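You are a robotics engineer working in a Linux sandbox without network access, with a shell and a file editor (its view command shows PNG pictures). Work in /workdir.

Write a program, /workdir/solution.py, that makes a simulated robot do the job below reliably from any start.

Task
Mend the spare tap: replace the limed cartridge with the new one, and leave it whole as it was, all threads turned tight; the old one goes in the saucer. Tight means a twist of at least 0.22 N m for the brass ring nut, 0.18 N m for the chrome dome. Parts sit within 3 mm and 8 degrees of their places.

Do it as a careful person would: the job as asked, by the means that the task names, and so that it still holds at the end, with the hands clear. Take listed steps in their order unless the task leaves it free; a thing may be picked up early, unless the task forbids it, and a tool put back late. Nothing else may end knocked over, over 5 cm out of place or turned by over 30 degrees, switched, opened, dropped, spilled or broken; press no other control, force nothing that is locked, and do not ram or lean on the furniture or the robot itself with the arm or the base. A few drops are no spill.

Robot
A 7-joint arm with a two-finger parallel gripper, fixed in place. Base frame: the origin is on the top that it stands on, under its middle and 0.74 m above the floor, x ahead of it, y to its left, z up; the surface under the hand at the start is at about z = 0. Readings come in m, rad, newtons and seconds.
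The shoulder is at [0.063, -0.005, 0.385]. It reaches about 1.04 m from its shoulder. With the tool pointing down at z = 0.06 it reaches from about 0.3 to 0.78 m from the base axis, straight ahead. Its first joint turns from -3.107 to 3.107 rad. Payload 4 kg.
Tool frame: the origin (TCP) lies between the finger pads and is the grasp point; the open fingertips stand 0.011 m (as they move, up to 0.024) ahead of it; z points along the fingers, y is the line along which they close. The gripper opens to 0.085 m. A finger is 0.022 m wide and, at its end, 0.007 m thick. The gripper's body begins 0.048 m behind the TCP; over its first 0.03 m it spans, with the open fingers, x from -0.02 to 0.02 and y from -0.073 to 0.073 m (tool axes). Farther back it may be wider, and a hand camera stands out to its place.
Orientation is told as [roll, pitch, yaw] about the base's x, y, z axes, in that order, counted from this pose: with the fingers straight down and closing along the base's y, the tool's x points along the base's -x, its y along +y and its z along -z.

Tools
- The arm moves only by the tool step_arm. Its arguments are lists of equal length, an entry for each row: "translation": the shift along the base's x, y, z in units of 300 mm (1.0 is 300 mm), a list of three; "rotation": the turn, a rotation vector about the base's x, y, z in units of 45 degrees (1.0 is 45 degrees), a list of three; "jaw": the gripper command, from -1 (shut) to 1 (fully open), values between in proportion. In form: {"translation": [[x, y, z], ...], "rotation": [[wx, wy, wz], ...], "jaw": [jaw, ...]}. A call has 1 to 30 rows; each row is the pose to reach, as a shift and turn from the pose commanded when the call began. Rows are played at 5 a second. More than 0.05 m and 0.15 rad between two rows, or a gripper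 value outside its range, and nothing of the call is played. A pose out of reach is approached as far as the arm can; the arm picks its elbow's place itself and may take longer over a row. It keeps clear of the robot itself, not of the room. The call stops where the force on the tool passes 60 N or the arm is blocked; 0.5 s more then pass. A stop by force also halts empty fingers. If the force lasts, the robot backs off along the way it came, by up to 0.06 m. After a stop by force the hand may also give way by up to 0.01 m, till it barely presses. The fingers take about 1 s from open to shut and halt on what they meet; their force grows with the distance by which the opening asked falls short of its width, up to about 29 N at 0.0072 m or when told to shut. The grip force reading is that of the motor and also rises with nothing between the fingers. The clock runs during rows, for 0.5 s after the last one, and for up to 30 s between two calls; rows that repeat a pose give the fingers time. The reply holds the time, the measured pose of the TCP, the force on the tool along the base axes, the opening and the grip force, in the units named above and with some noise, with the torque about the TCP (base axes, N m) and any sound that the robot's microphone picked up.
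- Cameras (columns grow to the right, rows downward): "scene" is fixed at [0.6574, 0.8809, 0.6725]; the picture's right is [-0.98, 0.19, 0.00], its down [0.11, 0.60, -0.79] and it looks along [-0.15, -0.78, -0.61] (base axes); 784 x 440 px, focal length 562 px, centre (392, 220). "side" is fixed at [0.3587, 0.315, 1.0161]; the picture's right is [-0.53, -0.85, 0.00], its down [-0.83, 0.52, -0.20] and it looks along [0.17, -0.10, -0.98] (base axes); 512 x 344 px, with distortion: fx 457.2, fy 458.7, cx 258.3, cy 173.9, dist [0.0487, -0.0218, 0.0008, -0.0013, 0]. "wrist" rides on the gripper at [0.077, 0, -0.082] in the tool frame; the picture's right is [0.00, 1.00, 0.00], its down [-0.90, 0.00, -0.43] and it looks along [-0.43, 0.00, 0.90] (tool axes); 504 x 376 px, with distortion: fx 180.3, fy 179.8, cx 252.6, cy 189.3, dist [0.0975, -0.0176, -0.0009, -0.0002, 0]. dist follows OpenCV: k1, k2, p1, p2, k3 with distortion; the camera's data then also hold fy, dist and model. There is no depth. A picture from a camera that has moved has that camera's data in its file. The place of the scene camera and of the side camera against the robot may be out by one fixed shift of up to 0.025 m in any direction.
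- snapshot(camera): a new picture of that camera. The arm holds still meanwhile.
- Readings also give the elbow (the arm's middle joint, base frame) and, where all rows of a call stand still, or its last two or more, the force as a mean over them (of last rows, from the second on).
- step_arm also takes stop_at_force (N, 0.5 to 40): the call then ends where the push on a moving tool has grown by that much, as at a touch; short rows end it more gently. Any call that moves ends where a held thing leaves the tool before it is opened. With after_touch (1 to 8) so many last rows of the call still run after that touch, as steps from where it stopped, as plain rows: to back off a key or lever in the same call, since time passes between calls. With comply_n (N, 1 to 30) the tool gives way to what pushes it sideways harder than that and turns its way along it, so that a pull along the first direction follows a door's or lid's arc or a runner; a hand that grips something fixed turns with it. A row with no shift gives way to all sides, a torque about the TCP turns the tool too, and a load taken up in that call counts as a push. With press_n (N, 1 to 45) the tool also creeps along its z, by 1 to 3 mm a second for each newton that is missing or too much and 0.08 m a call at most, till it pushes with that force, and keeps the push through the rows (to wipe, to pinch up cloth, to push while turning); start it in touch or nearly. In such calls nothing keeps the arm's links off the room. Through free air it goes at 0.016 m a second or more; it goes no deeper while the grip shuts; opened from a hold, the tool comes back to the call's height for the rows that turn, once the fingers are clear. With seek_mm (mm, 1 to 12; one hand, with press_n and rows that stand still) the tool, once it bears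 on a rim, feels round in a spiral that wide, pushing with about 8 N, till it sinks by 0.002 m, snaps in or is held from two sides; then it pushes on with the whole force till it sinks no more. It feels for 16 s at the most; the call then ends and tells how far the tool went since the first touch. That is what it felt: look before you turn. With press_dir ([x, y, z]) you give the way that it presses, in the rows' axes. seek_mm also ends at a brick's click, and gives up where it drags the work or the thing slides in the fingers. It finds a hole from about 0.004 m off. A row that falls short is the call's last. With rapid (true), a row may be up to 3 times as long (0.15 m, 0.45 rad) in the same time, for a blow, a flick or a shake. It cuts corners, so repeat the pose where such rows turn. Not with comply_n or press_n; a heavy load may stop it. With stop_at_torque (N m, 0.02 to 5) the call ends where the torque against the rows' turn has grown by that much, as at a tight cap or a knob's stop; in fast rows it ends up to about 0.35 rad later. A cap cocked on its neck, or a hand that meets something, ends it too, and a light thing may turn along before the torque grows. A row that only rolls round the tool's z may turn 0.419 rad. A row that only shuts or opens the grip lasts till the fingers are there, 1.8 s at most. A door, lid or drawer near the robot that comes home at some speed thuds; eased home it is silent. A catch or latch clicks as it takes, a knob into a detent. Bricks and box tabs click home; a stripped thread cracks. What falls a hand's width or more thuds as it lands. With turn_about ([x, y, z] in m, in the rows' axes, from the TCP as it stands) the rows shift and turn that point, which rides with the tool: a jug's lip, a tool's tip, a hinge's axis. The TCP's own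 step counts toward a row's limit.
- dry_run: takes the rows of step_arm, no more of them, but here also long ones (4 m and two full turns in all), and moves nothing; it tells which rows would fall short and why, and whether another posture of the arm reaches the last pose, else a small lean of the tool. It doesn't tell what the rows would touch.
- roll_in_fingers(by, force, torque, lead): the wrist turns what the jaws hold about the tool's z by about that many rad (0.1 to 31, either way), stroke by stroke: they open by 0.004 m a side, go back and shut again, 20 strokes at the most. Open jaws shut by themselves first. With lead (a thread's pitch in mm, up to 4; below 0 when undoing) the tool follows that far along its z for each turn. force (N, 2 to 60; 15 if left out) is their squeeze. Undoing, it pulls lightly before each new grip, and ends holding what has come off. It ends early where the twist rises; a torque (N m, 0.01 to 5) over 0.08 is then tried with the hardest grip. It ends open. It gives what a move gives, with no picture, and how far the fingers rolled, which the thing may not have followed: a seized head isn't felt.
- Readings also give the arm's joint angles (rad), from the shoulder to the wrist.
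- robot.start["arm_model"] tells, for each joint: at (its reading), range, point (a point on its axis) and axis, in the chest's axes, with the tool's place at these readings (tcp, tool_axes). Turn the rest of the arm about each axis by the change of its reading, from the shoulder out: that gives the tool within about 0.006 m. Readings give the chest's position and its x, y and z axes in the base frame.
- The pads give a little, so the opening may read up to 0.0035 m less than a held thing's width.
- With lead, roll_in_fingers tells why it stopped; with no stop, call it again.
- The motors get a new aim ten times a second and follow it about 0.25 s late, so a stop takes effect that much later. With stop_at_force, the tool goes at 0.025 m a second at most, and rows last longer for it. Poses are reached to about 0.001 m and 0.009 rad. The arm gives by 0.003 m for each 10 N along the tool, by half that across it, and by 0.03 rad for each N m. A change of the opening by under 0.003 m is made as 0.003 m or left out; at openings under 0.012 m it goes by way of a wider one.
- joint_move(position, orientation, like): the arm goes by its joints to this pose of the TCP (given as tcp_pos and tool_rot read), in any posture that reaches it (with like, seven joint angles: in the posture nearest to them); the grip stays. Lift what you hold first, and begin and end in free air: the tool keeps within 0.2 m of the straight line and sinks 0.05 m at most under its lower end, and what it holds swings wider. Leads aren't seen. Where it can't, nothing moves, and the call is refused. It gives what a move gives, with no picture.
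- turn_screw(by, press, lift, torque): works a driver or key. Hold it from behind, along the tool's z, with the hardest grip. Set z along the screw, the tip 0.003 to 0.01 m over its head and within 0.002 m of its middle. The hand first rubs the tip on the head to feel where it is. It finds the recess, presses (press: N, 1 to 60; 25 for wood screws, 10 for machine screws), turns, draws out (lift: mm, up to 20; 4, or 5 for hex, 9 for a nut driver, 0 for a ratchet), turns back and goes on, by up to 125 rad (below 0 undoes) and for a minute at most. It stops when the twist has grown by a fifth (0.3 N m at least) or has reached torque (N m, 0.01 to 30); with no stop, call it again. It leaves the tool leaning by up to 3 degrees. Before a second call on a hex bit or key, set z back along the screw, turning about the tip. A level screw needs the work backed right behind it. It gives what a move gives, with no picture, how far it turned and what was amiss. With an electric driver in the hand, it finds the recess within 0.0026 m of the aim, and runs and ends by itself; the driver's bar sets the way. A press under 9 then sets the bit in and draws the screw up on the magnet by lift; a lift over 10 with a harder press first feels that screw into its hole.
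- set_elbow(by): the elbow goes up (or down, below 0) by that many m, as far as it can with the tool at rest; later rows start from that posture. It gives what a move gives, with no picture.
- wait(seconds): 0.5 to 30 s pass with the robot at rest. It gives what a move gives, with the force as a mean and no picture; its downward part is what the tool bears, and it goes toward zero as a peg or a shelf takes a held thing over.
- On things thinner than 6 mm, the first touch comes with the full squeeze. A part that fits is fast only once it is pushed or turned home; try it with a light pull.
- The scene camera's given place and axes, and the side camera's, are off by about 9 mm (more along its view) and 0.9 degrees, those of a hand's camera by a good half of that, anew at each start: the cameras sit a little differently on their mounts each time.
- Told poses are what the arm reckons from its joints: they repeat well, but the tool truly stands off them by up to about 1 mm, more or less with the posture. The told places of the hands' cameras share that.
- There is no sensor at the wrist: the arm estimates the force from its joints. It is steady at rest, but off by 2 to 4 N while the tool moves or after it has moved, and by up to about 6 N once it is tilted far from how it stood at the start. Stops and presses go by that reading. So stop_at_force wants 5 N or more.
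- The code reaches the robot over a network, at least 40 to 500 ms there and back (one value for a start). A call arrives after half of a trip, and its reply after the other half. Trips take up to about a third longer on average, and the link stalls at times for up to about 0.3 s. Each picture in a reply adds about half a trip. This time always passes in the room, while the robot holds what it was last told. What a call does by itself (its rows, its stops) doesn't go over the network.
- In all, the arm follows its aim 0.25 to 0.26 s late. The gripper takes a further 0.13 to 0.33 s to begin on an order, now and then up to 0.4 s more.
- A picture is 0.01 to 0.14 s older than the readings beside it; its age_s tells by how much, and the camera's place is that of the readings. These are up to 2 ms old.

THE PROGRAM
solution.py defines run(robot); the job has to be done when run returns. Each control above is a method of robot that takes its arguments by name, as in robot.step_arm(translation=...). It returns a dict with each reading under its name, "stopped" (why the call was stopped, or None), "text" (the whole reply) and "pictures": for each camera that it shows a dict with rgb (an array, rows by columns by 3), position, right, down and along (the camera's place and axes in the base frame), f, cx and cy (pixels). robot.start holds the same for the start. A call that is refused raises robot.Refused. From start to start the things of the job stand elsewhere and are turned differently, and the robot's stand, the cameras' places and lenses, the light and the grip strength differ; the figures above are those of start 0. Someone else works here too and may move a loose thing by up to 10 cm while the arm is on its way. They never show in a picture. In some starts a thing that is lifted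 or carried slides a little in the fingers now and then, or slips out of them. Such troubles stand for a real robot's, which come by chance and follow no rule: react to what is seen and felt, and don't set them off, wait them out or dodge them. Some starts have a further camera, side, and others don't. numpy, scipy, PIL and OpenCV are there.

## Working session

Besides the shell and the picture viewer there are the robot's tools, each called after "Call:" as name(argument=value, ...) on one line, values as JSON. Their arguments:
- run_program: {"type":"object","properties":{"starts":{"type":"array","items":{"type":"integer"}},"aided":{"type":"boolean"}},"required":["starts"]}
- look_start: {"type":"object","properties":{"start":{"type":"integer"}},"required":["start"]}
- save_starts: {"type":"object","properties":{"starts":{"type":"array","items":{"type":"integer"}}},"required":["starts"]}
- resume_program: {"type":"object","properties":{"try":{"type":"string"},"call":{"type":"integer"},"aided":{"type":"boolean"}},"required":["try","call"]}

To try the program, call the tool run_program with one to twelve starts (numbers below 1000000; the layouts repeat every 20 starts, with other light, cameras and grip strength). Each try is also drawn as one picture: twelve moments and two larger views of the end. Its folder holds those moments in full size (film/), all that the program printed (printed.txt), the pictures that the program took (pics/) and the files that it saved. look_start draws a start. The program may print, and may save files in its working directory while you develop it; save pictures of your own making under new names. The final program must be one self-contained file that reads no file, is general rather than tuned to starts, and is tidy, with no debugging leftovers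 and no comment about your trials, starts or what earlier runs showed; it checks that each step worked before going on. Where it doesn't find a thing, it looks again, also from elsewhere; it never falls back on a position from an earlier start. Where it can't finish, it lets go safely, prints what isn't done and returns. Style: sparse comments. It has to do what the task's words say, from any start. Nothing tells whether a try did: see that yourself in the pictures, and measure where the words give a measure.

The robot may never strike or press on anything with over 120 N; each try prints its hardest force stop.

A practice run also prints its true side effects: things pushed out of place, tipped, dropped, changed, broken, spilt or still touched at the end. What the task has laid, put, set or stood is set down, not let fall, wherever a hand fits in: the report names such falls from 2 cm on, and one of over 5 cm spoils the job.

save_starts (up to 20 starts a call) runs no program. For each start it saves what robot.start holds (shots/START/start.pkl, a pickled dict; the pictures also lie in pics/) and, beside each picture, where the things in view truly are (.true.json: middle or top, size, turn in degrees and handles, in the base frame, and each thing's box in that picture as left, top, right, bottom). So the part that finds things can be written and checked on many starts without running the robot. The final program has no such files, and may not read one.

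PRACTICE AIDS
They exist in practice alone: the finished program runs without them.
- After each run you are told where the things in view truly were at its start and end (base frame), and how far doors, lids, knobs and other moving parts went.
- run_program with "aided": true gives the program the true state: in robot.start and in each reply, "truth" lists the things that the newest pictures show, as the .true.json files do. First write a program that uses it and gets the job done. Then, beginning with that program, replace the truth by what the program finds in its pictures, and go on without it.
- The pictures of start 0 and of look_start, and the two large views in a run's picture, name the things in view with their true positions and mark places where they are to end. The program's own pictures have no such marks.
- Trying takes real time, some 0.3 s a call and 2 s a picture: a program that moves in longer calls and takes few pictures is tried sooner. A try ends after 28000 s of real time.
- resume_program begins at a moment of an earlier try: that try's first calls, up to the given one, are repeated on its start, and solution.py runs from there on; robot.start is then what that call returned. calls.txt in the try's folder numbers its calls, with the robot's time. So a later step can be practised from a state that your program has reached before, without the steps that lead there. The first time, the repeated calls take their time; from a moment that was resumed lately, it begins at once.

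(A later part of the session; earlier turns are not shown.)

```bash
cd /workdir; cat dev/src/e_fit.py dev/src/f_arm.py dev/src/g_bench.py
```

```text
def shift(direction):
    return np.r_[direction, 0., 0., 0.]


def spin(axis):
    return np.r_[0., 0., 0., axis]


LEVEL = [shift([1, 0, 0]), shift([0, 1, 0])]
TURNING = [spin([0, 0, 1])]
ANY_WAY = np.eye(6), [(0., .002)] * 3 + [(0., .1)] * 3


def match(views, shape, pose, twists, pivot):
    """Edge scores of a shape at a pose moved by each of the twists about the pivot."""
    turns = Rotation.from_rotvec(twists[:, 3:]).as_matrix().transpose(0, 2, 1)
    total = 0.
    for view in views:
        points, tangents = shape.outline(pose.local(view.camera.p))
        points, tangents = pose(points), tangents @ pose.axes.T
        moved = (points - pivot) @ turns + (pivot + twists[:, None, :3])
        total = total + view.contrast(moved, tangents @ turns).mean(1)
    return total / len(views)


def twisted(pose, twist, pivot):
    centre, turn = pose(pivot), turned(twist[3:])
    return Pose(centre + turn @ (pose.p - centre) + twist[:3], turn @ pose.axes)


def fit(views, shape, pose, freedoms, ranges, pivot=np.zeros(3)):
    """Search a grid of (half, step) along each freedom, then close in. Gives the score and the pose."""
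    offsets = lattice(*[steps(*one) for one in ranges])
    near = lattice(*[[0., -1., 1.]] * len(ranges)) * [step for _, step in ranges]
    for scale in (0, .7, .5, .5, .25, .12, .06):
        twists = (near * scale if scale else offsets) @ np.array(freedoms, float)
        scores = np.concatenate([match(views, shape, pose, twists[k:k + 4000], pose(pivot))
                                 for k in range(0, len(twists), 4000)])
        pose = twisted(pose, twists[scores.argmax()], pivot)
    return float(scores.max()), pose


def fit_among(views, shape, poses, twists, freedoms, ranges):
    """Try each pose with each twist, and fit the best few. Gives the score and the pose."""
    rough = []
    for pose in poses:
        scores = match(views, shape, pose, twists, pose(shape.middle))
        rough.append((scores.max(), twisted(pose, twists[scores.argmax()], shape.middle)))
    few = ranked(rough)[:3 + len(rough) // 40]
    return best(fit(views, shape, pose, freedoms, ranges, shape.middle) for _, pose in few)


def fit_resting(views, part, p):
    """The best of all the ways in which a part can rest near p."""
    found = []
    for rest in part.rests:
        turns = part.has_handle or abs(rest[2, 2]) < .5
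        poses = [part.shape.resting(p, yawed(yaw) @ rest) for yaw in np.arange(24 if turns else 1) * PI / 12]
        twists = lattice(steps(.045, .003), steps(.045, .003), [0.], [0.], [0.], steps(.087 * turns, .087))
        found.append(fit_among(views, part.shape, poses, twists, LEVEL + TURNING, [(.003, .0015)] * 2 + [(.09, .03)]))
    return best(found)


def fit_propped(views, lever, p):
    """The best of the ways in which the lever can lie near p with one end raised."""
    angles = lattice(np.arange(36) * PI / 18, [-1.1, -.9, -.7, -.5, -.3, .35, .55, .75], np.arange(4) * PI / 2)
    poses = [lever.shape.resting(p, axes) for axes in Rotation.from_euler('ZYX', angles).as_matrix()]
    twists = lattice(steps(.052, .004), steps(.052, .004), *[[0.]] * 4)
    return fit_among(views, lever.shape, poses, twists, *ANY_WAY)


def fit_perched(views, part, tap):
    """The best of the ways in which a part can hang on the tap; the lever may also reach over to the spout."""
    places = [[0., 0., .006]] + [[.033, 0., -.003]] * part.has_handle
    tilts = (.3, .55, .85, 1.15) if part.is_cartridge else (.3, .55)
    turns = [np.eye(3)] + [turned(tilt * way(k * PI / 6)) for tilt in tilts for k in range(12)]
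    attitudes = [tap.axes @ turn @ yawed(yaw) for turn in turns for yaw in steps(.3 * part.has_handle, .15)]
    middle = part.shape.middle
    poses = [Pose(tap(place) + up(part.seat) + middle - axes @ middle, axes) for place in places for axes in attitudes]
    twists = lattice(steps(.018, .003), steps(.018, .003), steps(.012, .003), *[[0.]] * 3)
    return fit_among(views, part.shape, poses, twists, *ANY_WAY)


def evidence(views, shape, pose):
    """High only where every view shows the shape, and shows it all along its outline."""
    shown = []
    for view in views:
        points, tangents = shape.outline(pose.local(view.camera.p))
        shown.append(view.contrast(pose([points]), tangents @ pose.axes.T))
    return min(map(np.mean, shown)) + np.mean([np.percentile(one, 25) for one in shown])


def is_blue(view, pose):
    log = view.sample(view.log, view.pixel(pose([up(.035) + .012 * way(np.arange(8) * PI / 4)])))
    return np.nan_to_num(blueness(log)).mean() > .3


def find_mark(view, middle, half=.02):
    """The lever's red and blue mark near middle, as (score, its middle, the yaw of the lever)."""
    step = .0004
    log, points = view.plan(middle, half + .012, step)
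    warm = warmth(log)
    warm = np.nan_to_num(warm, nan=0.)
    smooth = cv2.GaussianBlur(warm, (0, 0), .0012 / step)

    def seen_at(offset):
        return cv2.warpAffine(smooth, np.array([[1, 0, -offset[1] / step], [0, 1, -offset[0] / step]]),
                              smooth.shape, borderMode=cv2.BORDER_REPLICATE)

    ring = np.array([seen_at(.011 * way(angle)) for angle in np.arange(8) * PI / 4])
    high, low = ring.max(0), ring.min(0)
    score = np.max([np.minimum(seen_at(.003 * way(angle)) - high, low - seen_at(-.003 * way(angle)))
                    for angle in np.arange(24) * PI / 12], 0)
    score, centre = peaks(np.where(norm(points - middle) < half, score, np.nan), points, 1., 1)[0]
    distance = norm(points - centre)
    warm = warm - np.median(warm[abs(distance - .0105) < .0015])
    spots = []
    for sign in (1, -1):
        weight = sign * warm * (distance < .009)
        weight = np.clip(weight - .4 * weight.max(), 0, None) + 1e-12
        spots.append((weight[..., None] * points).sum((0, 1)) / weight.sum())
    return score, (spots[0] + spots[1]) / 2, bearing(spots[0] - spots[1]) + PI / 2


def find_key(view, pose):
    """The pose of a standing cartridge turned so that its key lies where the white rib shows."""
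    angles = np.arange(120) * PI / 60

    def whiteness(*offsets):
        points = pose.p + up(.03) + .0195 * way(angles[:, None] + offsets)
        log = view.sample(view.log, view.pixel(points))
        return np.nan_to_num(2 * log[..., 2] - log[..., 0]).mean(1)

    score = whiteness(-.06, 0., .06) - np.maximum(whiteness(-.36, -.3), whiteness(.3, .36))
    return Pose(pose.p, angles[score.argmax()] + PI)


def calibrate(views, marks):
    """How the hand camera sits on its mount, from one mark seen in several views.

    Gives the mount, the place under the mark and each view's error in pixels.
    """
    pixels = [view.pixel(mark) for view, mark in zip(views, marks)]
    guess = np.median(marks, 0)

    def errors(x):
        for view in views:
            view.remount(x[:6])
        seen = [view.pixel([x[6], x[7], guess[2]]) - pixel for view, pixel in zip(views, pixels)]
        return np.r_[np.ravel(seen) / .3, x[:3] / .012, x[3:6] / .015]

    x = least_squares(errors, np.r_[np.zeros(6), guess[:2]], x_scale=.001, loss='soft_l1').x
    return x[:6], flat(x[6:]), .3 * norm(errors(x)[:-6].reshape(-1, 2))


class Trouble(Exception):
    """A step did not work."""


class Grip(NamedTuple):
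    """A pose of the hand, with the opening of its fingers."""
    p: np.ndarray
    heading: float
    lean: float = 0.
    opening: float = WIDE_OPEN
    bank: float = 0.

    @property
    def tool(self):
        return Pose(self.p, attitude(self.heading, self.lean, self.bank))

    def moved(self, p, turn):
        return self._replace(p=Pose(p, turn)(self.p), heading=self.heading + turn)

    def spare_reach(self):
        """How far inside its range the wrist stays as the hand comes down to this pose."""
        wrist = self.tool(up(-WRIST_TO_TCP)) - SHOULDER
        spans = norm([wrist, wrist + up(max(TRAVEL - self.p[2], 0.))])
        return min(spans.min() - .26, .71 - spans.max(), norm(flat(wrist)) - .19, norm(flat(self.p - SHOULDER)) - .19)

    def balls(self):
        """The hand as balls: their middles and radii."""
        y = self.opening / 2
        finger = np.array([[.006, y + .004, .018, .005], [-.006, y + .004, .018, .005], [0, y + .008, -.005, .012],
                           [0, .035 + y / 2, -.05, .02]])
        balls = np.vstack([finger, finger * [1, -1, 1, 1], BODY_BALLS])
        return self.tool(balls[:, :3]), balls[:, 3]


def lookout(p, z=LOOKOUT):
    """The place nearest to p from which the hand can look down with any heading."""
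    return flat(SHOULDER, z) + np.clip(norm(flat(p - SHOULDER)), .33, .56) * way(azimuth(p))


def tip_depth(lean):
    """How far the fingertips reach under the TCP."""
    return TCP_TO_TIPS * np.cos(lean) + .011 * abs(np.sin(lean))


class Arm:
    """Moves the tool by place, heading, lean and bank, and keeps the last readings."""

    def __init__(self, robot):
        self.robot = robot
        self.opening, self.lean, self.bank = WIDE_OPEN, 0., 0.
        self.mount, self.camera_shifts, self.heard = np.zeros(6), [], ''
        self.read(robot.start)

    def read(self, reply):
        self.reply = reply
        axes = Rotation.from_euler('xyz', reply['tool_rot']).as_matrix() @ READING_AXES
        self.tool = self.aim = Pose(reply['tcp_pos'], axes)
        self.gap = reply['finger_gap']
        self.heard += str(reply.get('heard', ''))

    @property
    def height(self):
        return self.tool.p[2]

    @property
    def heading(self):
        return bearing(self.aim.axes[:, 1]) + PI / 2

    @property
    def wrist(self):
        """The heading counted from the arm's own direction, with the turns that the last joint has made."""
        joint = self.reply['joint angles'][6]
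        return joint + wrap(self.heading - azimuth(self.aim.p) - joint)

    @property
    def elbow_aside(self):
        return (self.reply['elbow'] - SHOULDER) @ way(azimuth(self.tool(up(-WRIST_TO_TCP))) + PI / 2)

    def move_elbow(self, by):
        with suppress(self.robot.Refused):
            self.read(self.robot.set_elbow(by=by))

    def straighten(self):
        """Take the elbow-up posture, in which the wrist turns equally far both ways."""
        p, heading = self.aim.p, azimuth(self.aim.p)
        orientation = Rotation.from_matrix(attitude(heading) @ READING_AXES).as_euler('xyz')
        with suppress(self.robot.Refused):
            self.read(self.robot.joint_move(position=p.tolist(), orientation=orientation.tolist(),
                                            like=[float(heading), .4, 0., 1.4, 0., 1.3, 0.]))
            self.lean = self.bank = 0.

    def withdraw(self):
        """Go up and back to the usual posture, from wherever the hand was stopped."""
        with suppress(Trouble):
            self.rise(TRAVEL, slowly=.003)
        with suppress(Trouble):
            self.go(lookout(self.aim.p, max(self.height, CLEAR)), lean=0., bank=0.)
        self.straighten()

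    def offsets(self, rows):
        shifts = np.array([row.p - self.aim.p for row in rows])
        return shifts, Rotation.from_matrix([row.axes @ self.aim.axes.T for row in rows]).as_rotvec()

    def play(self, rows, **stops):
        """Gives False where the call was cut short. An elbow that nears the robot's mast is swung aside."""
        for _ in range(4):
            shifts, turns = self.offsets(rows)
            self.read(self.robot.step_arm(translation=(shifts / .3).tolist(), rotation=(turns / (PI / 4)).tolist(),
                                          jaw=[float(2 * self.opening / WIDE_OPEN - 1)] * len(rows), **stops))
            if "near the robot's body" not in self.reply['text']:
                break
            self.move_elbow(-.025)
            shifts, turns = self.offsets(rows)
            rows = rows[np.argmin(norm(shifts) + .3 * norm(turns)):]
        if 'left the tool' in self.reply['text']:
            self.opening = min(self.gap + .02, WIDE_OPEN)
        for sign in ('left the tool', 'out of reach', 'passed its limit', 'blocked'):
            if sign in self.reply['text']:
                _, self.bank, pitch = Rotation.from_matrix(self.aim.axes @ POINTING_DOWN).as_euler('ZXY')
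                self.lean = -pitch
                raise Trouble(f'the move was stopped ({sign})')
        if self.reply['stopped']:
            return False
        self.aim = rows[-1]
        return True

    def go(self, p=None, heading=None, lean=None, bank=None, turn=0., step=.04, swing=.13, rest=1, **stops):
        start, angles = self.aim.p, np.array([self.heading, self.lean, self.bank])
        p = start if p is None else p
        self.lean = self.lean if lean is None else lean
        self.bank = self.bank if bank is None else bank
        if heading is not None:
            turn = wrap(heading - angles[0])
            wrist = self.wrist + turn - wrap(azimuth(p) - azimuth(start))
            turn -= 2 * PI * np.sign(wrist) * (abs(wrist) > WRIST_RANGE)
        change = np.array([turn, self.lean - angles[1], self.bank - angles[2]])
        count = int(max(norm(p - start) / step, norm(change) / swing)) + 1
        rows = [Pose(start + share * (p - start), attitude(*(angles + share * change)))
                for share in np.r_[np.arange(1, count + 1) / count, np.ones(rest)]]
        for some in np.array_split(rows, int(max(len(rows) / 28, abs(turn) / 2.5)) + 1):
            if not self.play(list(some), **stops):
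                return False
            if count > 5 and not stops and abs(self.elbow_aside) > .18:
                self.move_elbow(.06)
        return True

    def roll(self, turn):
        self.go()
        self.go(turn=turn, swing=.2)

    def centre_over(self, p, tip=np.zeros(3)):
        """Take out the last millimetre, till the point tip of the tool stands over p."""
        for _ in range(2):
            error = flat(p - self.tool(tip))
            if norm(error) < .0006:
                break
            self.go(self.aim.p + error)

    def rise(self, z, slowly=0.):
        if slowly:
            self.go(self.aim.p + up(slowly), step=.0015, rest=0)
        if z > self.aim.p[2] + .001:
            self.go(flat(self.aim.p, z))

    def lower(self, z, force=6.):
        """Go down to z or to a touch, and tell the height; a touch counts once it is felt twice."""
        goal = flat(self.aim.p, z)
        for _ in range(4):
            before = self.height
            if self.go(goal, stop_at_force=force) or before - self.height < .001:
                break
        return self.height

    def face_out(self, p, lean):
        self.go(p, azimuth(p), lean if Grip(p, azimuth(p), lean).spare_reach() > 0 else .3)

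    def travel(self, p, heading, lean=0.):
        """Go over everything that stands on the table, then down to p."""
        near = norm(flat(p - self.aim.p)) < .09 and abs(wrap(heading - self.heading)) + abs(lean - self.lean) < .3
        swing = abs(wrap(heading - azimuth(p) - self.wrist))
        z = max(self.aim.p[2] if near else TRAVEL, p[2])
        self.rise(z)
        # Wide turns are made upright, and wide leans in the arm's own plane.
        if not near and max(abs(lean), abs(self.lean)) > (.2 if swing > .8 else .6):
            if self.lean > .6:
                self.face_out(self.aim.p, self.lean)
            self.go(lookout(self.aim.p, CLEAR), lean=0.)
            self.go(lookout(p, CLEAR), azimuth(p))
            self.straighten()
            if lean > .6:
                self.face_out(flat(p, z), lean)
            else:
                self.go(heading=heading)
        self.go(flat(p, z), heading, lean)
        if p[2] < z - .0001 and self.lower(p[2], 8.) > p[2] + .005:
            raise Trouble('the hand met something on its way down')

    def set_fingers(self, opening):
        self.opening = min(opening, WIDE_OPEN)
        self.play([self.aim] * 3)

    def roll_in_fingers(self, **how):
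        self.read(self.robot.roll_in_fingers(**how))
        self.opening = min(self.gap, WIDE_OPEN)
        return self.reply['fingers rolled']

    def look(self, rows=HAND_ROW):
        picture = self.robot.snapshot(camera='wrist')['pictures']['wrist']
        self.camera_shifts.append(View(picture).tool().p - self.tool.p)
        return View(picture, np.median(self.camera_shifts, 0), self.mount, rows)


TAP_POSTS = np.array([[0, .03, .19], [.05, .015, .135], [.075, .015, .135], [.1, .015, .135], [.125, .015, .135],
                      [.15, .018, .135]])
HANDLE = np.array([[.04, 0., .021], [.062, 0., .024], [.084, 0., .027]])
TALLEST = .28


def past_corner(a, b):
    """Signed distance from a square corner, given those from its two sides."""
    return np.hypot(a.clip(0), b.clip(0)) + np.maximum(a, b).clip(None, 0)


class Bench:
    """What stands where: the tap, the saucer, the parts, and the bare wood round them."""
    CELL = .005
    HALF = .65

    def __init__(self, views, tap, saucer, parts):
        self.tap, self.saucer, self.parts = tap, saucer, parts
        self.middle, self.shunned = tap.p, []
        plans = [view.plan(self.middle, self.HALF, self.CELL) for view in views]
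        points = plans[0][1]
        warm = np.nan_to_num([mean_over(warmth(log), np.ones((3, 3))) for log, _ in plans], nan=-1.).max(0)
        wood = warm > .6 * np.median(warm[abs(norm(points - tap.p) - .2) < .06].clip(.2))
        wood |= self.beside_board(points) < .03
        for centre, radius, _ in self.posts():
            wood |= norm(points - centre) < radius + .025
        wood = cv2.morphologyEx(wood.astype(np.uint8), cv2.MORPH_CLOSE, np.ones((3, 3), np.uint8))
        self.bare = cv2.distanceTransform(wood, cv2.DIST_L2, 5) * self.CELL

    def part_posts(self, without=None):
        """The parts that stand or lie about, as upright cylinders: (middle, radius, height)."""
        posts = []
        for part in self.parts:
            if part.pose and part is not without:
                top = part.pose(part.shape.points)[:, 2].max()
                posts += [(flat(part.pose(up(z))), part.radius, top) for z in (.01, part.height - .01)]
                posts += [(flat(part.pose(point)), .012, top) for point in HANDLE if part.has_handle]
        return posts

    def tap_posts(self):
        return [(self.tap([x, 0, 0]), radius, height) for x, radius, height in TAP_POSTS]

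    def posts(self, without=None):
        saucer = [(self.saucer.p, .05, .005)] + [(p, .012, .022) for p in self.saucer(.053 * way(np.arange(16) * PI / 8))]
        return self.tap_posts() + self.part_posts(without) + saucer

    def beside_board(self, points):
        beyond = abs(self.tap.local(points)[..., :2] - [BOARD_AHEAD, 0.]) - [BOARD_END, BOARD_SIDE]
        return past_corner(beyond[..., 0], beyond[..., 1])

    def bare_at(self, points):
        cells = np.round((points - self.middle + self.HALF)[..., :2] / self.CELL).astype(int)
        cells = cells.clip(0, len(self.bare) - 1)
        return self.bare[cells[..., 0], cells[..., 1]]

    def room(self, points, without=None):
        """How far each point is from the nearest thing; whatever isn't wood counts as a tall wall."""
        things = [(self.bare_at(points), TALLEST), (self.beside_board(points), BOARD_TOP)]
        things += [(norm((points - centre)[..., :2]) - radius, height) for centre, radius, height in self.posts(without)]
        return np.min([past_corner(beside, points[..., 2] - height) for beside, height in things], 0)

    def admits(self, shape, pose):
        """Whether a thing can lie so: on the wood or the board, and not inside the board or the tap."""
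        points, middle = pose(shape.points), pose(shape.middle)
        sunk = -past_corner(self.beside_board(points), points[:, 2] - BOARD_TOP).min()
        overhang = self.beside_board(middle) * (points[:, 2].min() > .04)
        x, y, z = self.tap.local(points).T
        in_tap = np.hypot(x, y).min() < .022 or np.mean((x > 0) & (x < .16) & (abs(y) < .012) & (z > .085)) > .1
        return max(sunk, overhang) < .005 and not in_tap and np.mean(self.bare_at(points) > 0) > .8

    def leeways(self, grip, without=None):
        """The room round each ball of the hand, and for the arm; far below zero out of reach."""
        (middles, radii), spare = grip.balls(), grip.spare_reach()
        return np.r_[self.room(middles, without) - radii, .4 * spare - (spare < 0)]

    def ease(self, grip, without=None):
        """Higher for a grip that leaves the hand more room and turns the wrist less."""
        wrist = abs(wrap(grip.heading - azimuth(grip.p)))
        room = self.leeways(grip, without).clip(None, .03)
        return (room.mean() + room.min() + 3 * min(room.min(), 0) - .002 * wrist
                - .05 * (wrist + abs(grip.lean) + abs(grip.bank) > 2.8))

    def parking(self, part, grips, handle):
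        """A free place near the tap and a turn that suit the grips and the way of the handle, given about the origin."""
        level = grips[0].lean > 1
        points = self.tap.p + lattice(steps(.4, .01), steps(.4, .01), [0.])
        score = self.room(points, part).clip(None, .095) - .05 * norm(points - self.tap.p)
        score -= .1 * (abs(azimuth(points)) - PI / 2).clip(0) + .03 * sum(norm(points - p) < .06 for p in self.shunned)
        score[abs(norm((points - SHOULDER)[..., :2]) - .49 - .21 * level) > .15 - .04 * level] = np.nan
        options = []
        for merit, p in peaks(score, points, .025, 30):
            for turn in azimuth(p) + steps(.4 if level else 2.4, .4):
                merit_here = merit + sum(self.ease(grip.moved(p, turn), part) for grip in grips)
                if part.has_handle:
                    merit_here += min(self.room(Pose(p, turn + handle)(HANDLE * [1, 0, 0]), part).min(), .07)
                options.append((merit_here, p, turn))
        _, p, turn = best(options)
        if self.room(p, part) < .04:
            raise Trouble(f'there is no room for the {part.name}')
        return p, turn
```

```bash
cd /workdir; cat dev/src/h_eyes.py
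```

```text
def reaching_lean(p):
    """The least lean of the hand with which it reaches out to p on the table."""
    leans = [lean for lean in (0., .3, .55, .8) if Grip(flat(p, .07), azimuth(p), lean).spare_reach() > 0]
    return (leans + [1.])[0]


class Eyes:
    """Finds the things with the hand camera and keeps the bench up to date."""

    def __init__(self, arm, parts):
        self.arm, self.parts = arm, parts
        self.bench = self.board = self.board_look = self.tap_on_board = self.overview = None

    def look_round(self, p, z=LOOKOUT):
        p = lookout(p, z)
        self.arm.rise(TRAVEL)
        self.arm.go(lookout(self.arm.aim.p, z), lean=0.)
        self.arm.go(p, azimuth(p))
        for turn in (0., 2.1, -2.1):
            if turn <= 0:
                self.arm.straighten()
            self.arm.go(p, azimuth(p) + turn)
            yield self.arm.look()

    def sweep(self):
        """Pictures from ever more places round the tap."""
        for offset in way(np.arange(6) * PI / 3) * .22:
            if self.bench.bare_at(lookout(self.bench.tap.p + offset)) > .03:
                yield from self.look_round(self.bench.tap.p + offset, CLEAR)

    def look_down_on(self, p, heading, z):
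        self.arm.travel(flat(p, z) - .07 * way(heading), heading)
        return self.arm.look()

    def look_out_at(self, p, lean):
        heading = azimuth(p)
        self.arm.travel(flat(p, TRAVEL + .015) - min(.034 + .27 * lean, .22) * way(heading), heading, lean)
        return self.arm.look()

    def try_look(self, grip):
        with suppress(Trouble):
            self.arm.travel(grip.p, grip.heading, grip.lean)
            return self.arm.look()
        self.arm.withdraw()
        return None

    def look_from(self, p, direction):
        """A slanting picture of p from that side, as close as there is room for; None if there is none."""
        headings = sorted(direction + np.radians([50, 70, 90, -50, -70, -90]), key=lambda one: abs(wrap(one - azimuth(p))))
        ways = [(distance, heading, 0.) for distance in (.18, .23, .29) for heading in headings]
        ways += [(.27, direction + PI, .7)] + [(distance, heading, 0.) for distance in (.36, .45) for heading in headings]
        for distance, heading, lean in ways:
            eye = p + distance * (.5 * way(direction) + up(.866))
            grip = Grip(eye - attitude(heading, lean) @ CAMERA_IN_TOOL, heading, lean, self.arm.opening)
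            if self.bench.leeways(grip).min() > .01 and self.bench.room(np.linspace(p, eye, 12)[3:]).min() > 0:
                return self.try_look(grip)
        return None

    def look_about(self, p):
        """Pictures of p from three sides, or from two; none where there is no room for that."""
        turns = np.radians([180, 60, -60, 120, -120, 0, 150, -150])
        views = list(itertools.islice(filter(None, (self.look_from(p, azimuth(p) + turn) for turn in turns)), 3))
        return views if len(views) > 1 else []

    def likely_places(self):
        """Where to look for the tap: between saucer and cartridge as the fixed cameras show them, then elsewhere."""
        views = [View(picture, rows=len(picture['rgb']))
                 for name, picture in self.arm.robot.start['pictures'].items() if name != 'wrist']
        saucer = best(find_saucer(view, SHOULDER, 1.) for view in views)
        cartridge = best(find_blue(view, SHOULDER, 1.) for view in views)
        places = [p for (score, p), least in ((saucer, .3), (cartridge, .62)) if score > least]
        return [np.mean(places, 0)] * (len(places) == 2) + places + [self.arm.aim.p]

    @staticmethod
    def boards_in(views, middle, half):
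        boards = []
        for _, p in ranked(one for view in views for one in find_board(view, middle, half, 3)):
            if Grip(flat(p, TRAVEL), azimuth(p)).spare_reach() > 0 and all(norm(p - other) > .06 for other in boards):
                boards.append(p)
        return boards[:3]

    def survey(self):
        for place in self.likely_places():
            views = list(self.look_round(place))
            for p in self.boards_in(views, self.arm.aim.p, .45):
                if tap := self.calibrate_on(p):
                    self.chart(views, tap)
                    return
                self.arm.rise(LOOKOUT)
        raise Trouble('the tap was not found')

    def calibrate_on(self, p):
        """Watch the lever's mark from all round: that gives the camera's true mount and the pose of the tap."""
        mark, outward = flat(p, LEVER_SEAT + MARK_HEIGHT), azimuth(p)
        views, marks, yaws = [], [], []
        for turn, back, z in ((0, .04, .31), (0, .07, .235), (0, 0, .22), (2.1, 0, .22), (2.1, .07, .235),
                              (-2.1, .04, .29), (-2.1, .07, .235), (-2.1, 0, .22)):
            self.arm.travel(flat(mark, z) - back * way(outward + turn), outward + turn)
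            view = self.arm.look(rows=HAND_ROW + 40)
            score, middle, yaw = find_mark(view, mark, .03 if marks else .06)
            if score > .08:
                views.append(view)
                marks.append(middle)
                yaws.append(yaw)
                mark = np.mean(marks, 0)
            elif not marks:
                return None
        mount, axis, errors = calibrate(views, marks)
        if (errors < .7).sum() < 6:
            return None
        self.arm.mount = mount
        return Pose(axis, bearing(way(np.array(yaws)).sum(0)))

    def chart(self, views, tap):
        self.board, self.board_look = self.fit_board(Pose(tap([BOARD_AHEAD, 0., 0.]), tap.yaw))
        self.tap_on_board = self.board.local(tap.p)
        if norm(self.tap_on_board + [BOARD_AHEAD, 0., 0.]) > .006:
            raise Trouble('the board is not where the tap stands')
        self.overview = list(self.look_round(tap.p))
        for view in views:
            view.remount(self.arm.mount)
        views = views + self.overview
        saucer = best(find_saucer(view, tap.p, .55) for view in views)[1]
        cartridge = best(find_blue(view, tap.p, .45) for view in views)[1]
        self.parts[-1].pose = Pose(flat(cartridge))
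        self.bench = Bench(views, Pose(tap.p, self.board.yaw), Pose(flat(saucer)), self.parts)

    def fit_board(self, guess, half=.01):
        """The board is always seen from the same side, so that a small move of it shows truly."""
        view = self.look_down_on(guess.p, azimuth(guess.p), TRAVEL + .005)
        _, board = fit([view], BOARD, guess, LEVEL + TURNING, [(half, .002), (half, .002), (8 * half, .02)])
        return board, board_sides(view, board)

    def board_guesses(self):
        yield self.board, .01
        for p in self.boards_in(list(self.look_round(self.board.p)), self.board.p, .3):
            yield Pose(p, self.board.yaw), .034

    def find_tap(self):
        for guess, half in self.board_guesses():
            board, sides = self.fit_board(guess, half)
            if norm(board.p - guess.p) > .004:
                board, sides = self.fit_board(board)
            if (sides > .5 * self.board_look - .04).all():
                self.board = board
                self.bench.tap = Pose(board(self.tap_on_board), board.yaw)
                return self.bench.tap
        raise Trouble('the tap was not found again')

    def saucer_guesses(self):
        yield self.bench.saucer.p
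        for view in itertools.chain(self.look_round(self.bench.saucer.p), self.sweep()):
            score, p = find_saucer(view, self.bench.tap.p, .6)
            if score > .3:
                yield flat(p)

    def find_saucer(self, lean=None):
        for guess in self.saucer_guesses():
            for _ in range(2):
                view = self.look_out_at(guess, reaching_lean(guess) if lean is None else lean)
                score, p = find_saucer(view, guess, .25)
                if score < .3:
                    break
                if norm(flat(p) - guess) < .025:
                    self.bench.saucer = fit([view], SAUCER, Pose(flat(p)), LEVEL, [(.012, .002)] * 2)[1]
                    return view
                guess = flat(p)
        raise Trouble('the saucer was not found')

    def saucer_is_filled(self):
        log, points = self.find_saucer().plan(self.bench.saucer.p + up(.02), .055, .002)
        red = redness(log)[norm((points - self.bench.saucer.p)[..., :2]) < .052]
        return np.mean(red < .4 * np.nanpercentile(red, 75)) > .08

    @staticmethod
    def shows_mark(view, lever, turn=.3):
        mark = lever(up(MARK_HEIGHT))
        score, middle, yaw = find_mark(view, mark)
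        return score > .08 and norm(middle - mark) < .003 and abs(wrap(yaw - lever.yaw)) < turn

    def inspect(self, part):
        """Whether a part stands upright near its last place with room to take it; if so, just where."""
        guess = part.pose
        for _ in range(3):
            z = part.height + .045

            def poses(heading):
                return [(Grip(flat(guess.p, part.grip), heading, 0., part.width + .025), part),
                        (Grip(flat(guess.p, z) - .07 * way(heading), heading, 0., self.arm.opening), None)]

            headings = guess.yaw + steps(.4, .2) if part.has_handle else azimuth(guess.p) + steps(2.6, .2)
            heading = max(headings, key=lambda one: sum(self.bench.ease(*pose) for pose in poses(one)))
            view = min(self.bench.leeways(*pose).min() for pose in poses(heading)) > 0 and self.try_look(poses(heading)[1][0])
            if not view:
                return False
            ranges = [(.018, .0015)] * 2 + [(.15 * part.has_handle, .03)]
            score, pose = fit([view], part.shape, guess, LEVEL + TURNING, ranges)
            if part.is_cartridge:
                ranges = [(.001, .0005)] * 2 + [(.12, .03)]
                score, pose = fit([view], part.shape, find_key(view, pose), LEVEL + TURNING, ranges)
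            if score < .45 or part.has_handle and not self.shows_mark(view, pose):
                return False
            if norm(pose.p - guess.p) < .008:
                part.pose = pose
                return True
            guess = pose
        return False

    def odd_spots(self, part):
        """Places that may hold a stray part: first what has changed since the start, then whatever isn't wood."""
        middle, step = self.bench.middle, .004
        points = self.overview[0].plan(middle, .65, step)[1]

        def spots(odd, least):
            for centre, radius, _ in self.bench.part_posts(part) + self.bench.tap_posts():
                odd = np.where(norm(points - centre) < radius + .02, .5 * odd, odd)
            odd = odd * in_reach(points) * (self.bench.bare_at(points) > 0)
            return [p for score, p in peaks(odd, points, .045, 5) if score > least]

        changes = [view.plan(middle, .65, step)[0] - old.plan(middle, .65, step)[0]
                   for view, old in zip(self.look_round(middle), self.overview)]
        odd = np.sort([np.nan_to_num(oddness(change, step), nan=-1.) for change in changes], 0)
        yield from spots(np.where(odd[1] < 0, .8 * odd[2], odd[1]), .2)
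        if part.misses:
            odd = np.ma.masked_invalid([oddness(view.plan(middle, .65, step)[0], step) for view in self.sweep()])
            yield from spots(np.ma.median(odd, 0).filled(0.) * (odd.count(0) > 1) * (self.bench.room(points, part) > 0), .15)

    def examine(self, p):
        """Look at a place from several sides; gives the loose parts that are there, with their poses noted."""
        bench, views = self.bench, self.look_about(p + up(.015))
        loose = [part for part in self.parts if views and not part.in_tap]
        floors = [p] + [p + up(BOARD_TOP)] * int(bench.beside_board(p) < .03)
        floors += [p + up(.005)] * int(norm(p - bench.saucer.p) < .05)
        fits = [(*fit_resting(views, part, floor), part) for part in loose for floor in floors]
        fits += [(*fit_propped(views, part, p), part) for part in loose if part.has_handle and part.misses]
        found = []
        for _, pose, part in ranked(fits):
            overlaps = any(norm(other.pose(other.shape.points) - pose(up(part.waist))).min() < .7 * part.radius
                           or norm(other.pose(up(other.waist)) - pose(part.shape.points)).min() < .7 * other.radius
                           for other in found)
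            if part in found or overlaps or not bench.admits(part.shape, pose):
                continue
            if is_blue(views[0], pose) == part.is_new:
                if evidence(views, part.shape, pose) < (.5 if part.is_cartridge and not part.is_new else .8):
                    break
                part.pose = pose
                found.append(part)
        return found

    def search(self, part):
        """Find a part however it lies on the table; its pose is None where that fails."""
        last = [flat(part.pose(part.shape.middle))] if part.pose else []
        seen = []
        for p in itertools.chain(last, self.odd_spots(part)):
            if len(seen) < 12 and all(norm(p - other) > .025 for other in seen):
                seen.append(p)
                if part in self.examine(p):
                    part.misses = 0
                    return
        part.pose, part.misses = None, part.misses + 1

    def search_tap(self, part):
        """The pose of a part that has fallen on to the open tap, or None; one that is lost may be there unseen."""
        if any(other.in_tap for other in self.parts[:self.parts.index(part)]):
            return None
        tap = self.find_tap()
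        if views := self.look_about(tap.p + up(.15)):
            _, pose = fit_perched(views, part, tap)
            if evidence(views, part.shape, pose) > .87:
                return pose
        return Pose(tap.p + up(part.seat), tap.yaw) if part.misses else None

    def shows_in_tap(self, cartridge):
        tap = self.bench.tap
        return is_blue(self.look_down_on(tap.p, azimuth(tap.p), TRAVEL), Pose(tap.p + up(cartridge.seat)))

    def lever_sits_right(self):
        tap = self.find_tap()
        view = self.look_down_on(tap.p, azimuth(tap.p), TRAVEL)
        return self.shows_mark(view, Pose(tap(up(LEVER_SEAT)), tap.yaw), .14)
```

```bash
cd /workdir; cat dev/src/i_hand.py; cat dev/debug.py dev/hooks.py; cat dev/brief.py
```

```text
TURNING_LEAN, TIPPING = -.45, .87


def grip_on(middle, floor, heading, lean, width):
    """The grip with the TCP as near to middle as the floor lets the fingertips come."""
    back = max(floor + tip_depth(lean) + .002 - middle[2], 0.) / np.cos(lean)
    return Grip(middle - back * attitude(heading, lean)[:, 2], heading, lean, min(width + .02, WIDE_OPEN))


def tips_at(p, heading, lean, opening):
    """The grip with the lowest edge of the fingertips at p."""
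    ahead = max(TCP_TO_TIPS * np.sin(lean) - .011 * np.cos(lean), 0)
    return Grip(p + up(tip_depth(lean)) - ahead * way(heading), heading, lean, opening)


def upright_grip(part, heading, lean=0.):
    return tips_at(part.pose.p + up(part.grip - TCP_TO_TIPS), heading, lean, part.width + .025)


def is_lying(pose):
    return abs(pose.axes[2, 2]) < .5


def carrying_grips(part):
    """All the ways to take a part as it lies."""
    pose = part.pose
    axis, waist = bearing(pose.axes[:, 2]), pose(up(part.waist))
    if is_lying(pose):
        ways = [(pose(up(part.height / 2)), axis + PI / 2, part.height)]
        ways += [(waist, axis, 2 * part.radius)] * (not part.has_handle)
    else:
        twists = steps(.4, .2) if part.has_handle else steps(PI / 2, .26)
        ways = [(waist, pose.yaw + twist, 2 * part.radius) for twist in twists]
    if part.has_handle:
        ways += [(pose(point), pose.yaw, .002 if is_lying(pose) else .009) for point in HANDLE]
    floor = part.shape.lowest(pose)
    return [grip_on(middle, BOARD_TOP if middle[2] > BOARD_TOP else floor, heading + side, lean, width)
            for middle, heading, width in ways for side in (0, PI) for lean in (TURNING_LEAN, 0., .3, .55, .8)]


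def righting_grips(part):
    """The ways to give a part a quarter turn towards upright; the lever's grips go on to where it is tipped and left."""
    pose = part.pose
    axis, waist, floor = bearing(pose.axes[:, 2]), pose(up(part.waist)), part.shape.lowest(pose)
    if is_lying(pose) and part.has_handle:
        rim, ways = flat(pose.p, floor), []
        for side in (1, -1):
            grip = grip_on(waist, floor + part.radius, axis - side * PI / 2, 0., part.height)
            tipped = grip._replace(p=rim + turned(side * TIPPING * way(grip.heading)) @ (grip.p - rim), bank=side * TIPPING)
            ways.append([grip, tipped, tipped.moved(up(.008) - .04 * way(axis), 0.)])
        return ways
    if is_lying(pose):
        headings = [axis]
    else:
        headings = (pose.yaw + (np.array([.4, -.4]) if part.has_handle else steps(PI, .3))) if pose.tilt > 1 else []
    return [[grip_on(waist + .01 * way(heading), floor, heading, TURNING_LEAN, 2 * part.radius)] for heading in headings]


def dragging_grips(part, bench):
    """The ways to draw a part into the open under the shut fingertips, each from its first grip to its last."""
    waist, shifts = part.pose(up(part.waist)), .06 * way(steps(PI, .3))
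    if norm(flat(waist - bench.saucer.p)) < .055:
        return []
    ends = part.pose([up(part.waist), HANDLE[-1] if part.has_handle else up(part.height)])
    room = np.min([bench.room(end + share * shifts, part) / share for end in ends for share in (.5, 1.)], 0)
    awkward = (abs(norm(flat(waist - SHOULDER) + shifts) - .5) - .15).clip(0)
    by = shifts[np.argmax(room.clip(None, .07) - awkward)]
    top = flat(waist, part.pose(part.shape.points)[:, 2].max())
    grips = [tips_at(top, azimuth(top) + turn, lean, 0.) for turn in steps(2.4, .3) for lean in (0., .55, .8, 1.)]
    return [[grip, grip.moved(by, 0.)] for grip in grips]


class Hand:
    """Takes, carries and sets down the parts; hold is the pose of the held one in the tool's frame."""

    def __init__(self, arm, eyes):
        self.arm, self.eyes = arm, eyes
        self.part = self.hold = self.width = self.lean = self.square = None
        self.tried = []

    @property
    def pose(self):
        return Pose(self.arm.tool(self.hold.p), self.arm.tool.axes @ self.hold.axes)

    @property
    def twist(self):
        """By how much the hand's heading differs from the way that the part points."""
        return -bearing(attitude(0., self.lean) @ self.hold.axes[:, 0])

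    def close_on(self, part, grip, above):
        arm, p = self.arm, grip.p
        arm.opening, part.stands = grip.opening, False
        self.tried.append(grip)
        arm.travel(flat(p, min(p[2] + above, TRAVEL)), grip.heading, grip.lean)
        arm.centre_over(p)
        if arm.lower(p[2]) > p[2] + .003:
            raise Trouble(f'the fingers met something over the {part.name}')
        arm.centre_over(p)
        tool = arm.tool
        arm.set_fingers(0.)
        if arm.gap < .002:
            raise Trouble(f'the fingers did not find the {part.name}')
        self.hold = Pose(tool.local(part.pose.p), tool.axes.T @ part.pose.axes)
        self.part, self.width, self.lean, self.square = part, arm.gap, grip.lean, False

    def grasp(self, part, grip):
        self.close_on(part, grip, .038)
        if abs(self.width - part.width) > .0025:
            self.part = None
            raise Trouble(f'the fingers did not close on the {part.name}')
        self.hold.p[1], self.square = 0., not grip.lean
        self.tried.pop()

    def holding(self):
        if not self.part or self.arm.opening:
            return False
        return abs(self.arm.gap - self.width) < (.0025 if self.square else .4 * self.width)

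    def check(self):
        if not self.holding():
            raise Trouble(f'the {self.part.name} has left the fingers')

    def lift(self):
        arm, part = self.arm, self.part
        start, in_tap = arm.aim.p, part.in_tap
        part.in_tap, part.pose = False, None
        arm.go(start + up(.009), step=.0015, rest=2)
        if arm.height < start[2] + .005 or in_tap and not arm.go(start + up(.04), step=.002, stop_at_force=9):
            self.part, part.in_tap = None, in_tap
            arm.go(flat(start, max(start[2], arm.height - .009)), step=.003)
            raise Trouble(f'the {part.name} does not come free')
        arm.rise(TRAVEL)
        self.check()

    def see_foot(self):
        """A part may slide in the fingers: see how far it stands out now, and give the height of its lowest point."""
        arm, part = self.arm, self.part
        self.check()
        if self.square:
            self.hold.p[2] = part.grip + .007
            _, pose = fit([arm.look()], part.shape, self.pose, [shift(up(1.))], [(.011, .001)])
            self.hold.p[2] = arm.tool.local(pose.p)[2]
        return part.shape.lowest(self.pose)

    def underside(self, heading, lean):
        """From the TCP to the point under the part's waist, level with its lowest point."""
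        axes = attitude(heading, lean)
        pose = Pose(axes @ self.hold.p, axes @ self.hold.axes)
        return flat(pose(up(self.part.waist)), self.part.shape.lowest(pose))

    def bring(self, p, heading, lean, above):
        """Hold the part that high over p; gives the height of the tool with the part at p."""
        arm = self.arm
        if norm(flat(p - self.pose.p)) > .01 or lean != arm.lean:
            arm.travel(flat(p - self.underside(heading, lean), TRAVEL), heading, lean)
        self.see_foot()
        goal = p - self.underside(heading, lean)
        arm.go(goal + up(above), heading, lean)
        arm.centre_over(p, self.hold(up(self.part.waist)))
        self.check()
        return goal[2]

    def release(self):
        part, arm, pose = self.part, self.arm, self.pose
        if not part.in_tap:
            part.pose = part.shape.resting(flat(pose(part.shape.middle)), yawed(pose.yaw) if pose.tilt < .5 else pose.axes)
        self.part, part.stands = None, self.square
        arm.set_fingers(self.width + .025)
        arm.rise(0., slowly=.003)
        arm.go(arm.aim(up(-.04)), step=.01)

    def touch_down(self, p, heading, lean):
        """Lower the part on to p; gives False where it meets something sooner."""
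        z = self.bring(p, heading, lean, .07)
        self.arm.lower(z - .012)
        return self.see_foot() < p[2] + (.012 if self.square else .03)

    def park(self, turn=0., later=()):
        """Set the part down in the open, with the hand leaning further by turn and with room for the later grips.

        These are told from the place under the part, with the hand's heading at zero.
        """
        bench, part, lean = self.eyes.bench, self.part, self.lean + turn
        grip = Grip(-self.underside(0., lean), 0., lean, self.width + .025)
        grips = [grip, grip._replace(p=grip.tool(up(-.04))), *later]
        p, heading = bench.parking(part, grips, -self.twist)
        if not self.touch_down(p, heading, lean):
            # Either the place is taken, or the part hangs askew and will touch as early elsewhere.
            bench.shunned.append(p)
            self.lift()
            self.touch_down(*bench.parking(part, grips, -self.twist), lean)
        self.release()

    def tip_over(self, tipped, left):
        """Tip the held lever over the rim of its foot, and draw the fingers out from under it."""
        arm = self.arm
        arm.rise(arm.height + .008)
        arm.go(tipped.p + up(.008), bank=tipped.bank, swing=.08)
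        arm.lower(tipped.p[2])
        self.part = None
        arm.set_fingers(self.width + .008)
        arm.go(arm.aim.p + left.p - tipped.p, step=.004)
        arm.go(arm.aim.p + up(.06))
        arm.go(flat(arm.aim.p, TRAVEL), bank=0.)
        arm.withdraw()

    def drag(self, first, last):
        arm = self.arm
        arm.opening = 0.
        self.tried.append(first)
        arm.travel(flat(first.p, TRAVEL), first.heading, first.lean)
        arm.lower(first.p[2] - .015)
        arm.go(flat(last.p, arm.height), step=.004, press_n=7, press_dir=[0, 0, -1])
        arm.withdraw()
        arm.set_fingers(WIDE_OPEN)

    def easiest(self, part, ways):
        """The best of several runs of grips, with its merit; grips like those that were tried count for less."""
        def merit(grip):
            alike = sum(np.exp(-norm(grip.p - old.p) / .015 - norm((grip.tool.axes - old.tool.axes).ravel()))
                        for old in self.tried)
            return self.eyes.bench.ease(grip, part) - .01 * abs(grip.lean) - .05 * alike

        def off_centre(grip):
            return max(norm(flat(grip.p - part.pose.p)) - .025, 0)

        return best([(-9., None)] + [(min(map(merit, grips)) - .25 * off_centre(grips[0]), grips) for grips in ways])

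    def rearrange(self, part):
        """Bring a part that lies badly one step nearer to standing upright in the open."""
        pose, ways = part.pose, righting_grips(part)
        merit, grips = self.easiest(part, ways)
        if merit > 0 and (len(grips) == 1 or pose(up(part.waist))[2] < part.radius + .003):
            self.close_on(part, grips[0], TRAVEL)
            if grips[1:]:
                self.tip_over(*grips[1:])
            else:
                self.lift()
                self.park(PI / 2)
            return
        merit, (grip,) = self.easiest(part, [[grip] for grip in carrying_grips(part)])
        dragging, grips = self.easiest(part, dragging_grips(part, self.eyes.bench))
        if merit < min(dragging - .03, 0):
            self.drag(*grips)
            return
        self.close_on(part, grip, TRAVEL)
        self.lift()
        later = min(ways, key=lambda one: abs(wrap(one[0].heading - grip.heading)), default=[])
        self.park(0., [one.moved(-flat(pose(up(part.waist))), 0.).moved(np.zeros(3), -grip.heading) for one in later])

    def pick_off_tap(self, part, pose):
        """Take a fallen part off the tap, across the way that it hangs, and park it."""
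        middle, part.pose = pose(part.shape.middle), pose
        heading = pose.yaw if part.has_handle or pose.tilt < .15 else bearing(pose.axes[:, 2])
        heading += PI * (abs(wrap(heading - azimuth(middle))) > PI / 2)
        z = max(middle[2] + .012, part.seat + min(part.grip, .06) + .003)
        with suppress(Trouble):
            self.close_on(part, Grip(flat(middle, z), heading), .038)
        if not self.part or self.width < (.008 if part.is_cartridge else 2 * part.radius - .004):
            self.part = part.pose = None
            self.let_go()
            return
        part.in_tap = True
        self.lift()
        self.park()

    def fetch(self, part):
        """Have a loose part stand upright where the hand can take it, and know just where."""
        eyes = self.eyes
        for _ in range(10):
            if part.stands and eyes.inspect(part):
                return
            if not part.pose and (pose := eyes.search_tap(part)):
                self.pick_off_tap(part, pose)
            eyes.search(part)
            if not part.pose:
                raise Trouble(f'the {part.name} was not found')
            awkward = sum(norm(flat(grip.p - part.pose.p)) < .015 for grip in self.tried[-3:]) > 1
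            part.stands = not awkward and part.pose.tilt < .1 and part.pose.p[2] < .003 and eyes.inspect(part)
            if part.stands:
                return
            self.rearrange(part)
        raise Trouble(f'the {part.name} does not come to stand')

    def let_go(self):
        """Put down what is still held, and get the hand clear."""
        if self.holding() and not self.part.in_tap:
            self.arm.withdraw()
            self.park()
        self.part = None
        with suppress(Trouble):
            self.arm.set_fingers(self.arm.opening or self.arm.gap + .016)
        self.arm.withdraw()



# ---------------- debug wrapper (not part of the final program) ----------------
import pickle, traceback, time, builtins
np.set_printoptions(precision=4, suppress=True, linewidth=250)
LOG = open('log.txt', 'w'); META = []; TRUTH = {}; DEPTH = [0]; JOB = [None]; NPIC = [0]; STACK = []
TN = {'lever': 'chrome lever', 'dome': 'chrome dome', 'nut': 'brass ring nut', 'old cartridge': 'limed cartridge', 'new cartridge': 'new cartridge'}
def log(*a): builtins.print(' ' * len(STACK), *a, file=LOG, flush=True)
def print(*a): builtins.print(*a); log('PRINT', *a)
def fmt(x):
    if isinstance(x, Pose): return 'P(%.4f %.4f %.4f y%.1f t%.0f)' % (*x.p, np.degrees(x.yaw), np.degrees(x.tilt))
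    if isinstance(x, Part): return x.name
    if isinstance(x, Grip): return 'G(%.4f %.4f %.4f h%.2f l%.2f o%.3f b%.2f)' % (*x.p, *x[1:])
    if isinstance(x, (float, np.floating)): return '%.4f' % x
    if isinstance(x, (tuple, list)): return '(' + ' '.join(fmt(y) for y in x[:6]) + ')'
    if isinstance(x, np.ndarray): return str(x) if x.size < 12 else 'arr'
    if isinstance(x, (View, Shape, Job, Eyes, Arm, Bench, Hand)): return ''
    return str(x)[:40]
class Proxy:
    def __init__(s, robot): s.r = robot; s.start = robot.start; s.Refused = robot.Refused; s.last = {}; s.note(robot.start); s.t = 0; s.n = 0
    def note(s, o):
        for t in o.get('truth') or []:
            TRUTH[t['name']] = t
            v = (t.get('centre', t.get('top')), t.get('yaw'), t.get('tilt')); l = s.last.get(t['name'])
            held = JOB[0] and JOB[0].hand.part and TN[JOB[0].hand.part.name] == t['name']
            if not l or norm(np.subtract(v[0], l[0])) > .0019 or abs(wrap(np.radians((v[1] or 0) - (l[1] or 0)))) > .03 or abs((v[2] or 0) - (l[2] or 0)) > 1:
                log('TRUTH', 'held' if held else '', t['name'], v); s.last[t['name']] = v
    def __getattr__(s, name):
        def call(**kw):
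            try: o = getattr(s.r, name)(**kw); s.n += 1
            except s.Refused as e: log('REFUSED', name, str(e)[:200]); raise
            s.note(o)
            if name == 'snapshot':
                j = JOB[0]; a = j.arm; NPIC[0] += 1; pic = o['pictures'][kw['camera']]
                META.append(dict(n=NPIC[0], stack=list(STACK), pic={k: v for k, v in pic.items() if k != 'rgb'}, png=cv2.imencode('.png', pic['rgb'])[1], p=a.tool.p, R=a.tool.axes, gap=a.gap, mount=a.mount, shift=np.median(a.camera_shifts, 0) if a.camera_shifts else np.zeros(3),
                                 held=j.hand.part and j.hand.part.name, hold=j.hand.hold and (j.hand.hold.p.copy(), j.hand.hold.axes), truth=dict(TRUTH), seen=[t['name'] for t in o.get('truth') or []]))
                log('pic', NPIC[0])
            else:
                skip = ('time', 'tcp_pos', 'tool_rot', 'contact_force', 'torque:', 'finger_gap', 'gripper_force', 'joint', 'elbow', 'chest', 'mean force')
                ex = ' // '.join(l for l in o['text'].split('\n') if not l.startswith(skip)); s.t = o['time']
                log('.', s.n, name, {k: v for k, v in kw.items() if k not in ('translation', 'rotation', 'jaw', 'position', 'orientation', 'like')} or '', 't', o['time'], o['tcp_pos'], 'F', o['contact_force'], 'Tz', o['torque'][2], 'gap', o['finger_gap'], 'q7', o['joint angles'][6], 'el %.2f' % (np.subtract(o['elbow'], SHOULDER) @ way(azimuth(np.array(o['tcp_pos'])) + PI / 2)), ex[:200])
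            return o
        return call
def trace(owner, name):
    f = owner[name] if isinstance(owner, dict) else getattr(owner, name)
    def g(*a, **k):
        label = name + ' ' + ' '.join(x.name for x in a if isinstance(x, Part))
        if not isinstance(owner, dict): log('>', name, fmt(a))
        STACK.append(label.strip()); t0 = time.process_time()
        try: r = f(*a, **k)
        finally: STACK.pop()
        if r is not None: log('<', name, fmt(r), 'cpu %.1f' % (time.process_time() - t0))
        return r
    if isinstance(owner, dict): owner[name] = g
    else: setattr(owner, name, g)
for n in ('find_mark', 'calibrate', 'find_key', 'fit_resting', 'fit_perched', 'fit_propped', 'evidence'):
    if n in globals(): trace(globals(), n)
for n, f in list(vars(Eyes).items()):
    if callable(f) and not isinstance(f, staticmethod) and n not in ('__init__', 'look_round', 'sweep', 'look_down_on', 'look_out_at', 'look_from', 'look_about', 'try_look', 'board_guesses', 'saucer_guesses', 'odd_spots'): trace(Eyes, n)
for n, f in list(vars(Job).items()):
    if callable(f) and not isinstance(f, staticmethod) and n not in ('__init__', 'run', 'attempt'): trace(Job, n)
for n, f in list(vars(Hand).items()):
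    if callable(f) and n not in ('__init__', 'holding', 'check', 'underside', 'easiest'): trace(Hand, n)
_fit = fit
def fit(*a):
    r = _fit(*a)
    if not STACK[-1].startswith('fit_'): log('fit', fmt(r))
    return r
trace(Bench, 'parking')
HOOKS = []
def after(owner, name, hook):
    f = getattr(owner, name)
    def g(self, *a, **k):
        r = f(self, *a, **k); hook(self, *a); return r
    setattr(owner, name, g)
def before(owner, name, hook):
    f = getattr(owner, name)
    def g(self, *a, **k):
        hook(self, *a); return f(self, *a, **k)
    setattr(owner, name, g)
def extra_look(tag):
    def hook(self, *a):
        STACK.append(tag); JOB[0].arm.look(); STACK.pop()
    return hook
def run(robot):
    proxy = Proxy(robot); job = JOB[0] = Job(proxy)
    try: job.run()
    except Exception: log(traceback.format_exc()); builtins.print(traceback.format_exc()[-200:])
    finally:
        builtins.print('t', proxy.t, 'calls', proxy.n, 'pics', NPIC[0])
        b = job.eyes.bench
        pickle.dump(dict(meta=META, tap=b and (b.tap.p, b.tap.yaw), saucer=b and b.saucer.p, bare=b and b.bare, middle=b and b.middle), open('meta.pkl', 'wb'))
before(Hand, 'let_go', extra_look('recover'))
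import sys,re
run,start=sys.argv[1:3]; lo=int(sys.argv[3]) if len(sys.argv)>3 else 0; hi=int(sys.argv[4]) if len(sys.argv)>4 else 10**9
n=0; pend={}
for l in open(f'/workdir/runs/{run}_start{start}/log.txt'):
    s=l.strip()
    m=re.match(r'\. (\d+) ',s)
    if m: n=int(m.group(1))
    if not lo<=n<=hi: continue
    if s.startswith('TRUTH'):
        name=re.sub(r'TRUTH +(held )?','',s).split(' (')[0]; pend[name]=s[6:]; continue
    keep=re.match(r'PRINT|REFUSED|> (drag|tip_over|close_on|pick_off_tap|park )|< (examine|inspect|parking|search_tap)|< touch_down False',s) or ("stopped in" in s and "force on the tool changed" not in s) or 'out of reach' in s or 'leant' in s
    if s.startswith(('< fit_','< evid')) and '-f' in sys.argv: keep=True
    if keep:
        for v in pend.values(): print('      T',v)
        pend={}
        if s.startswith('. '): s=re.sub(r' F \[.*?gap','gap',s).replace('out of reach, approached as far as the arm can','OOR')
        print(n,re.sub(r' +',' ',re.sub(r' cpu.*','',s))[:260])
```

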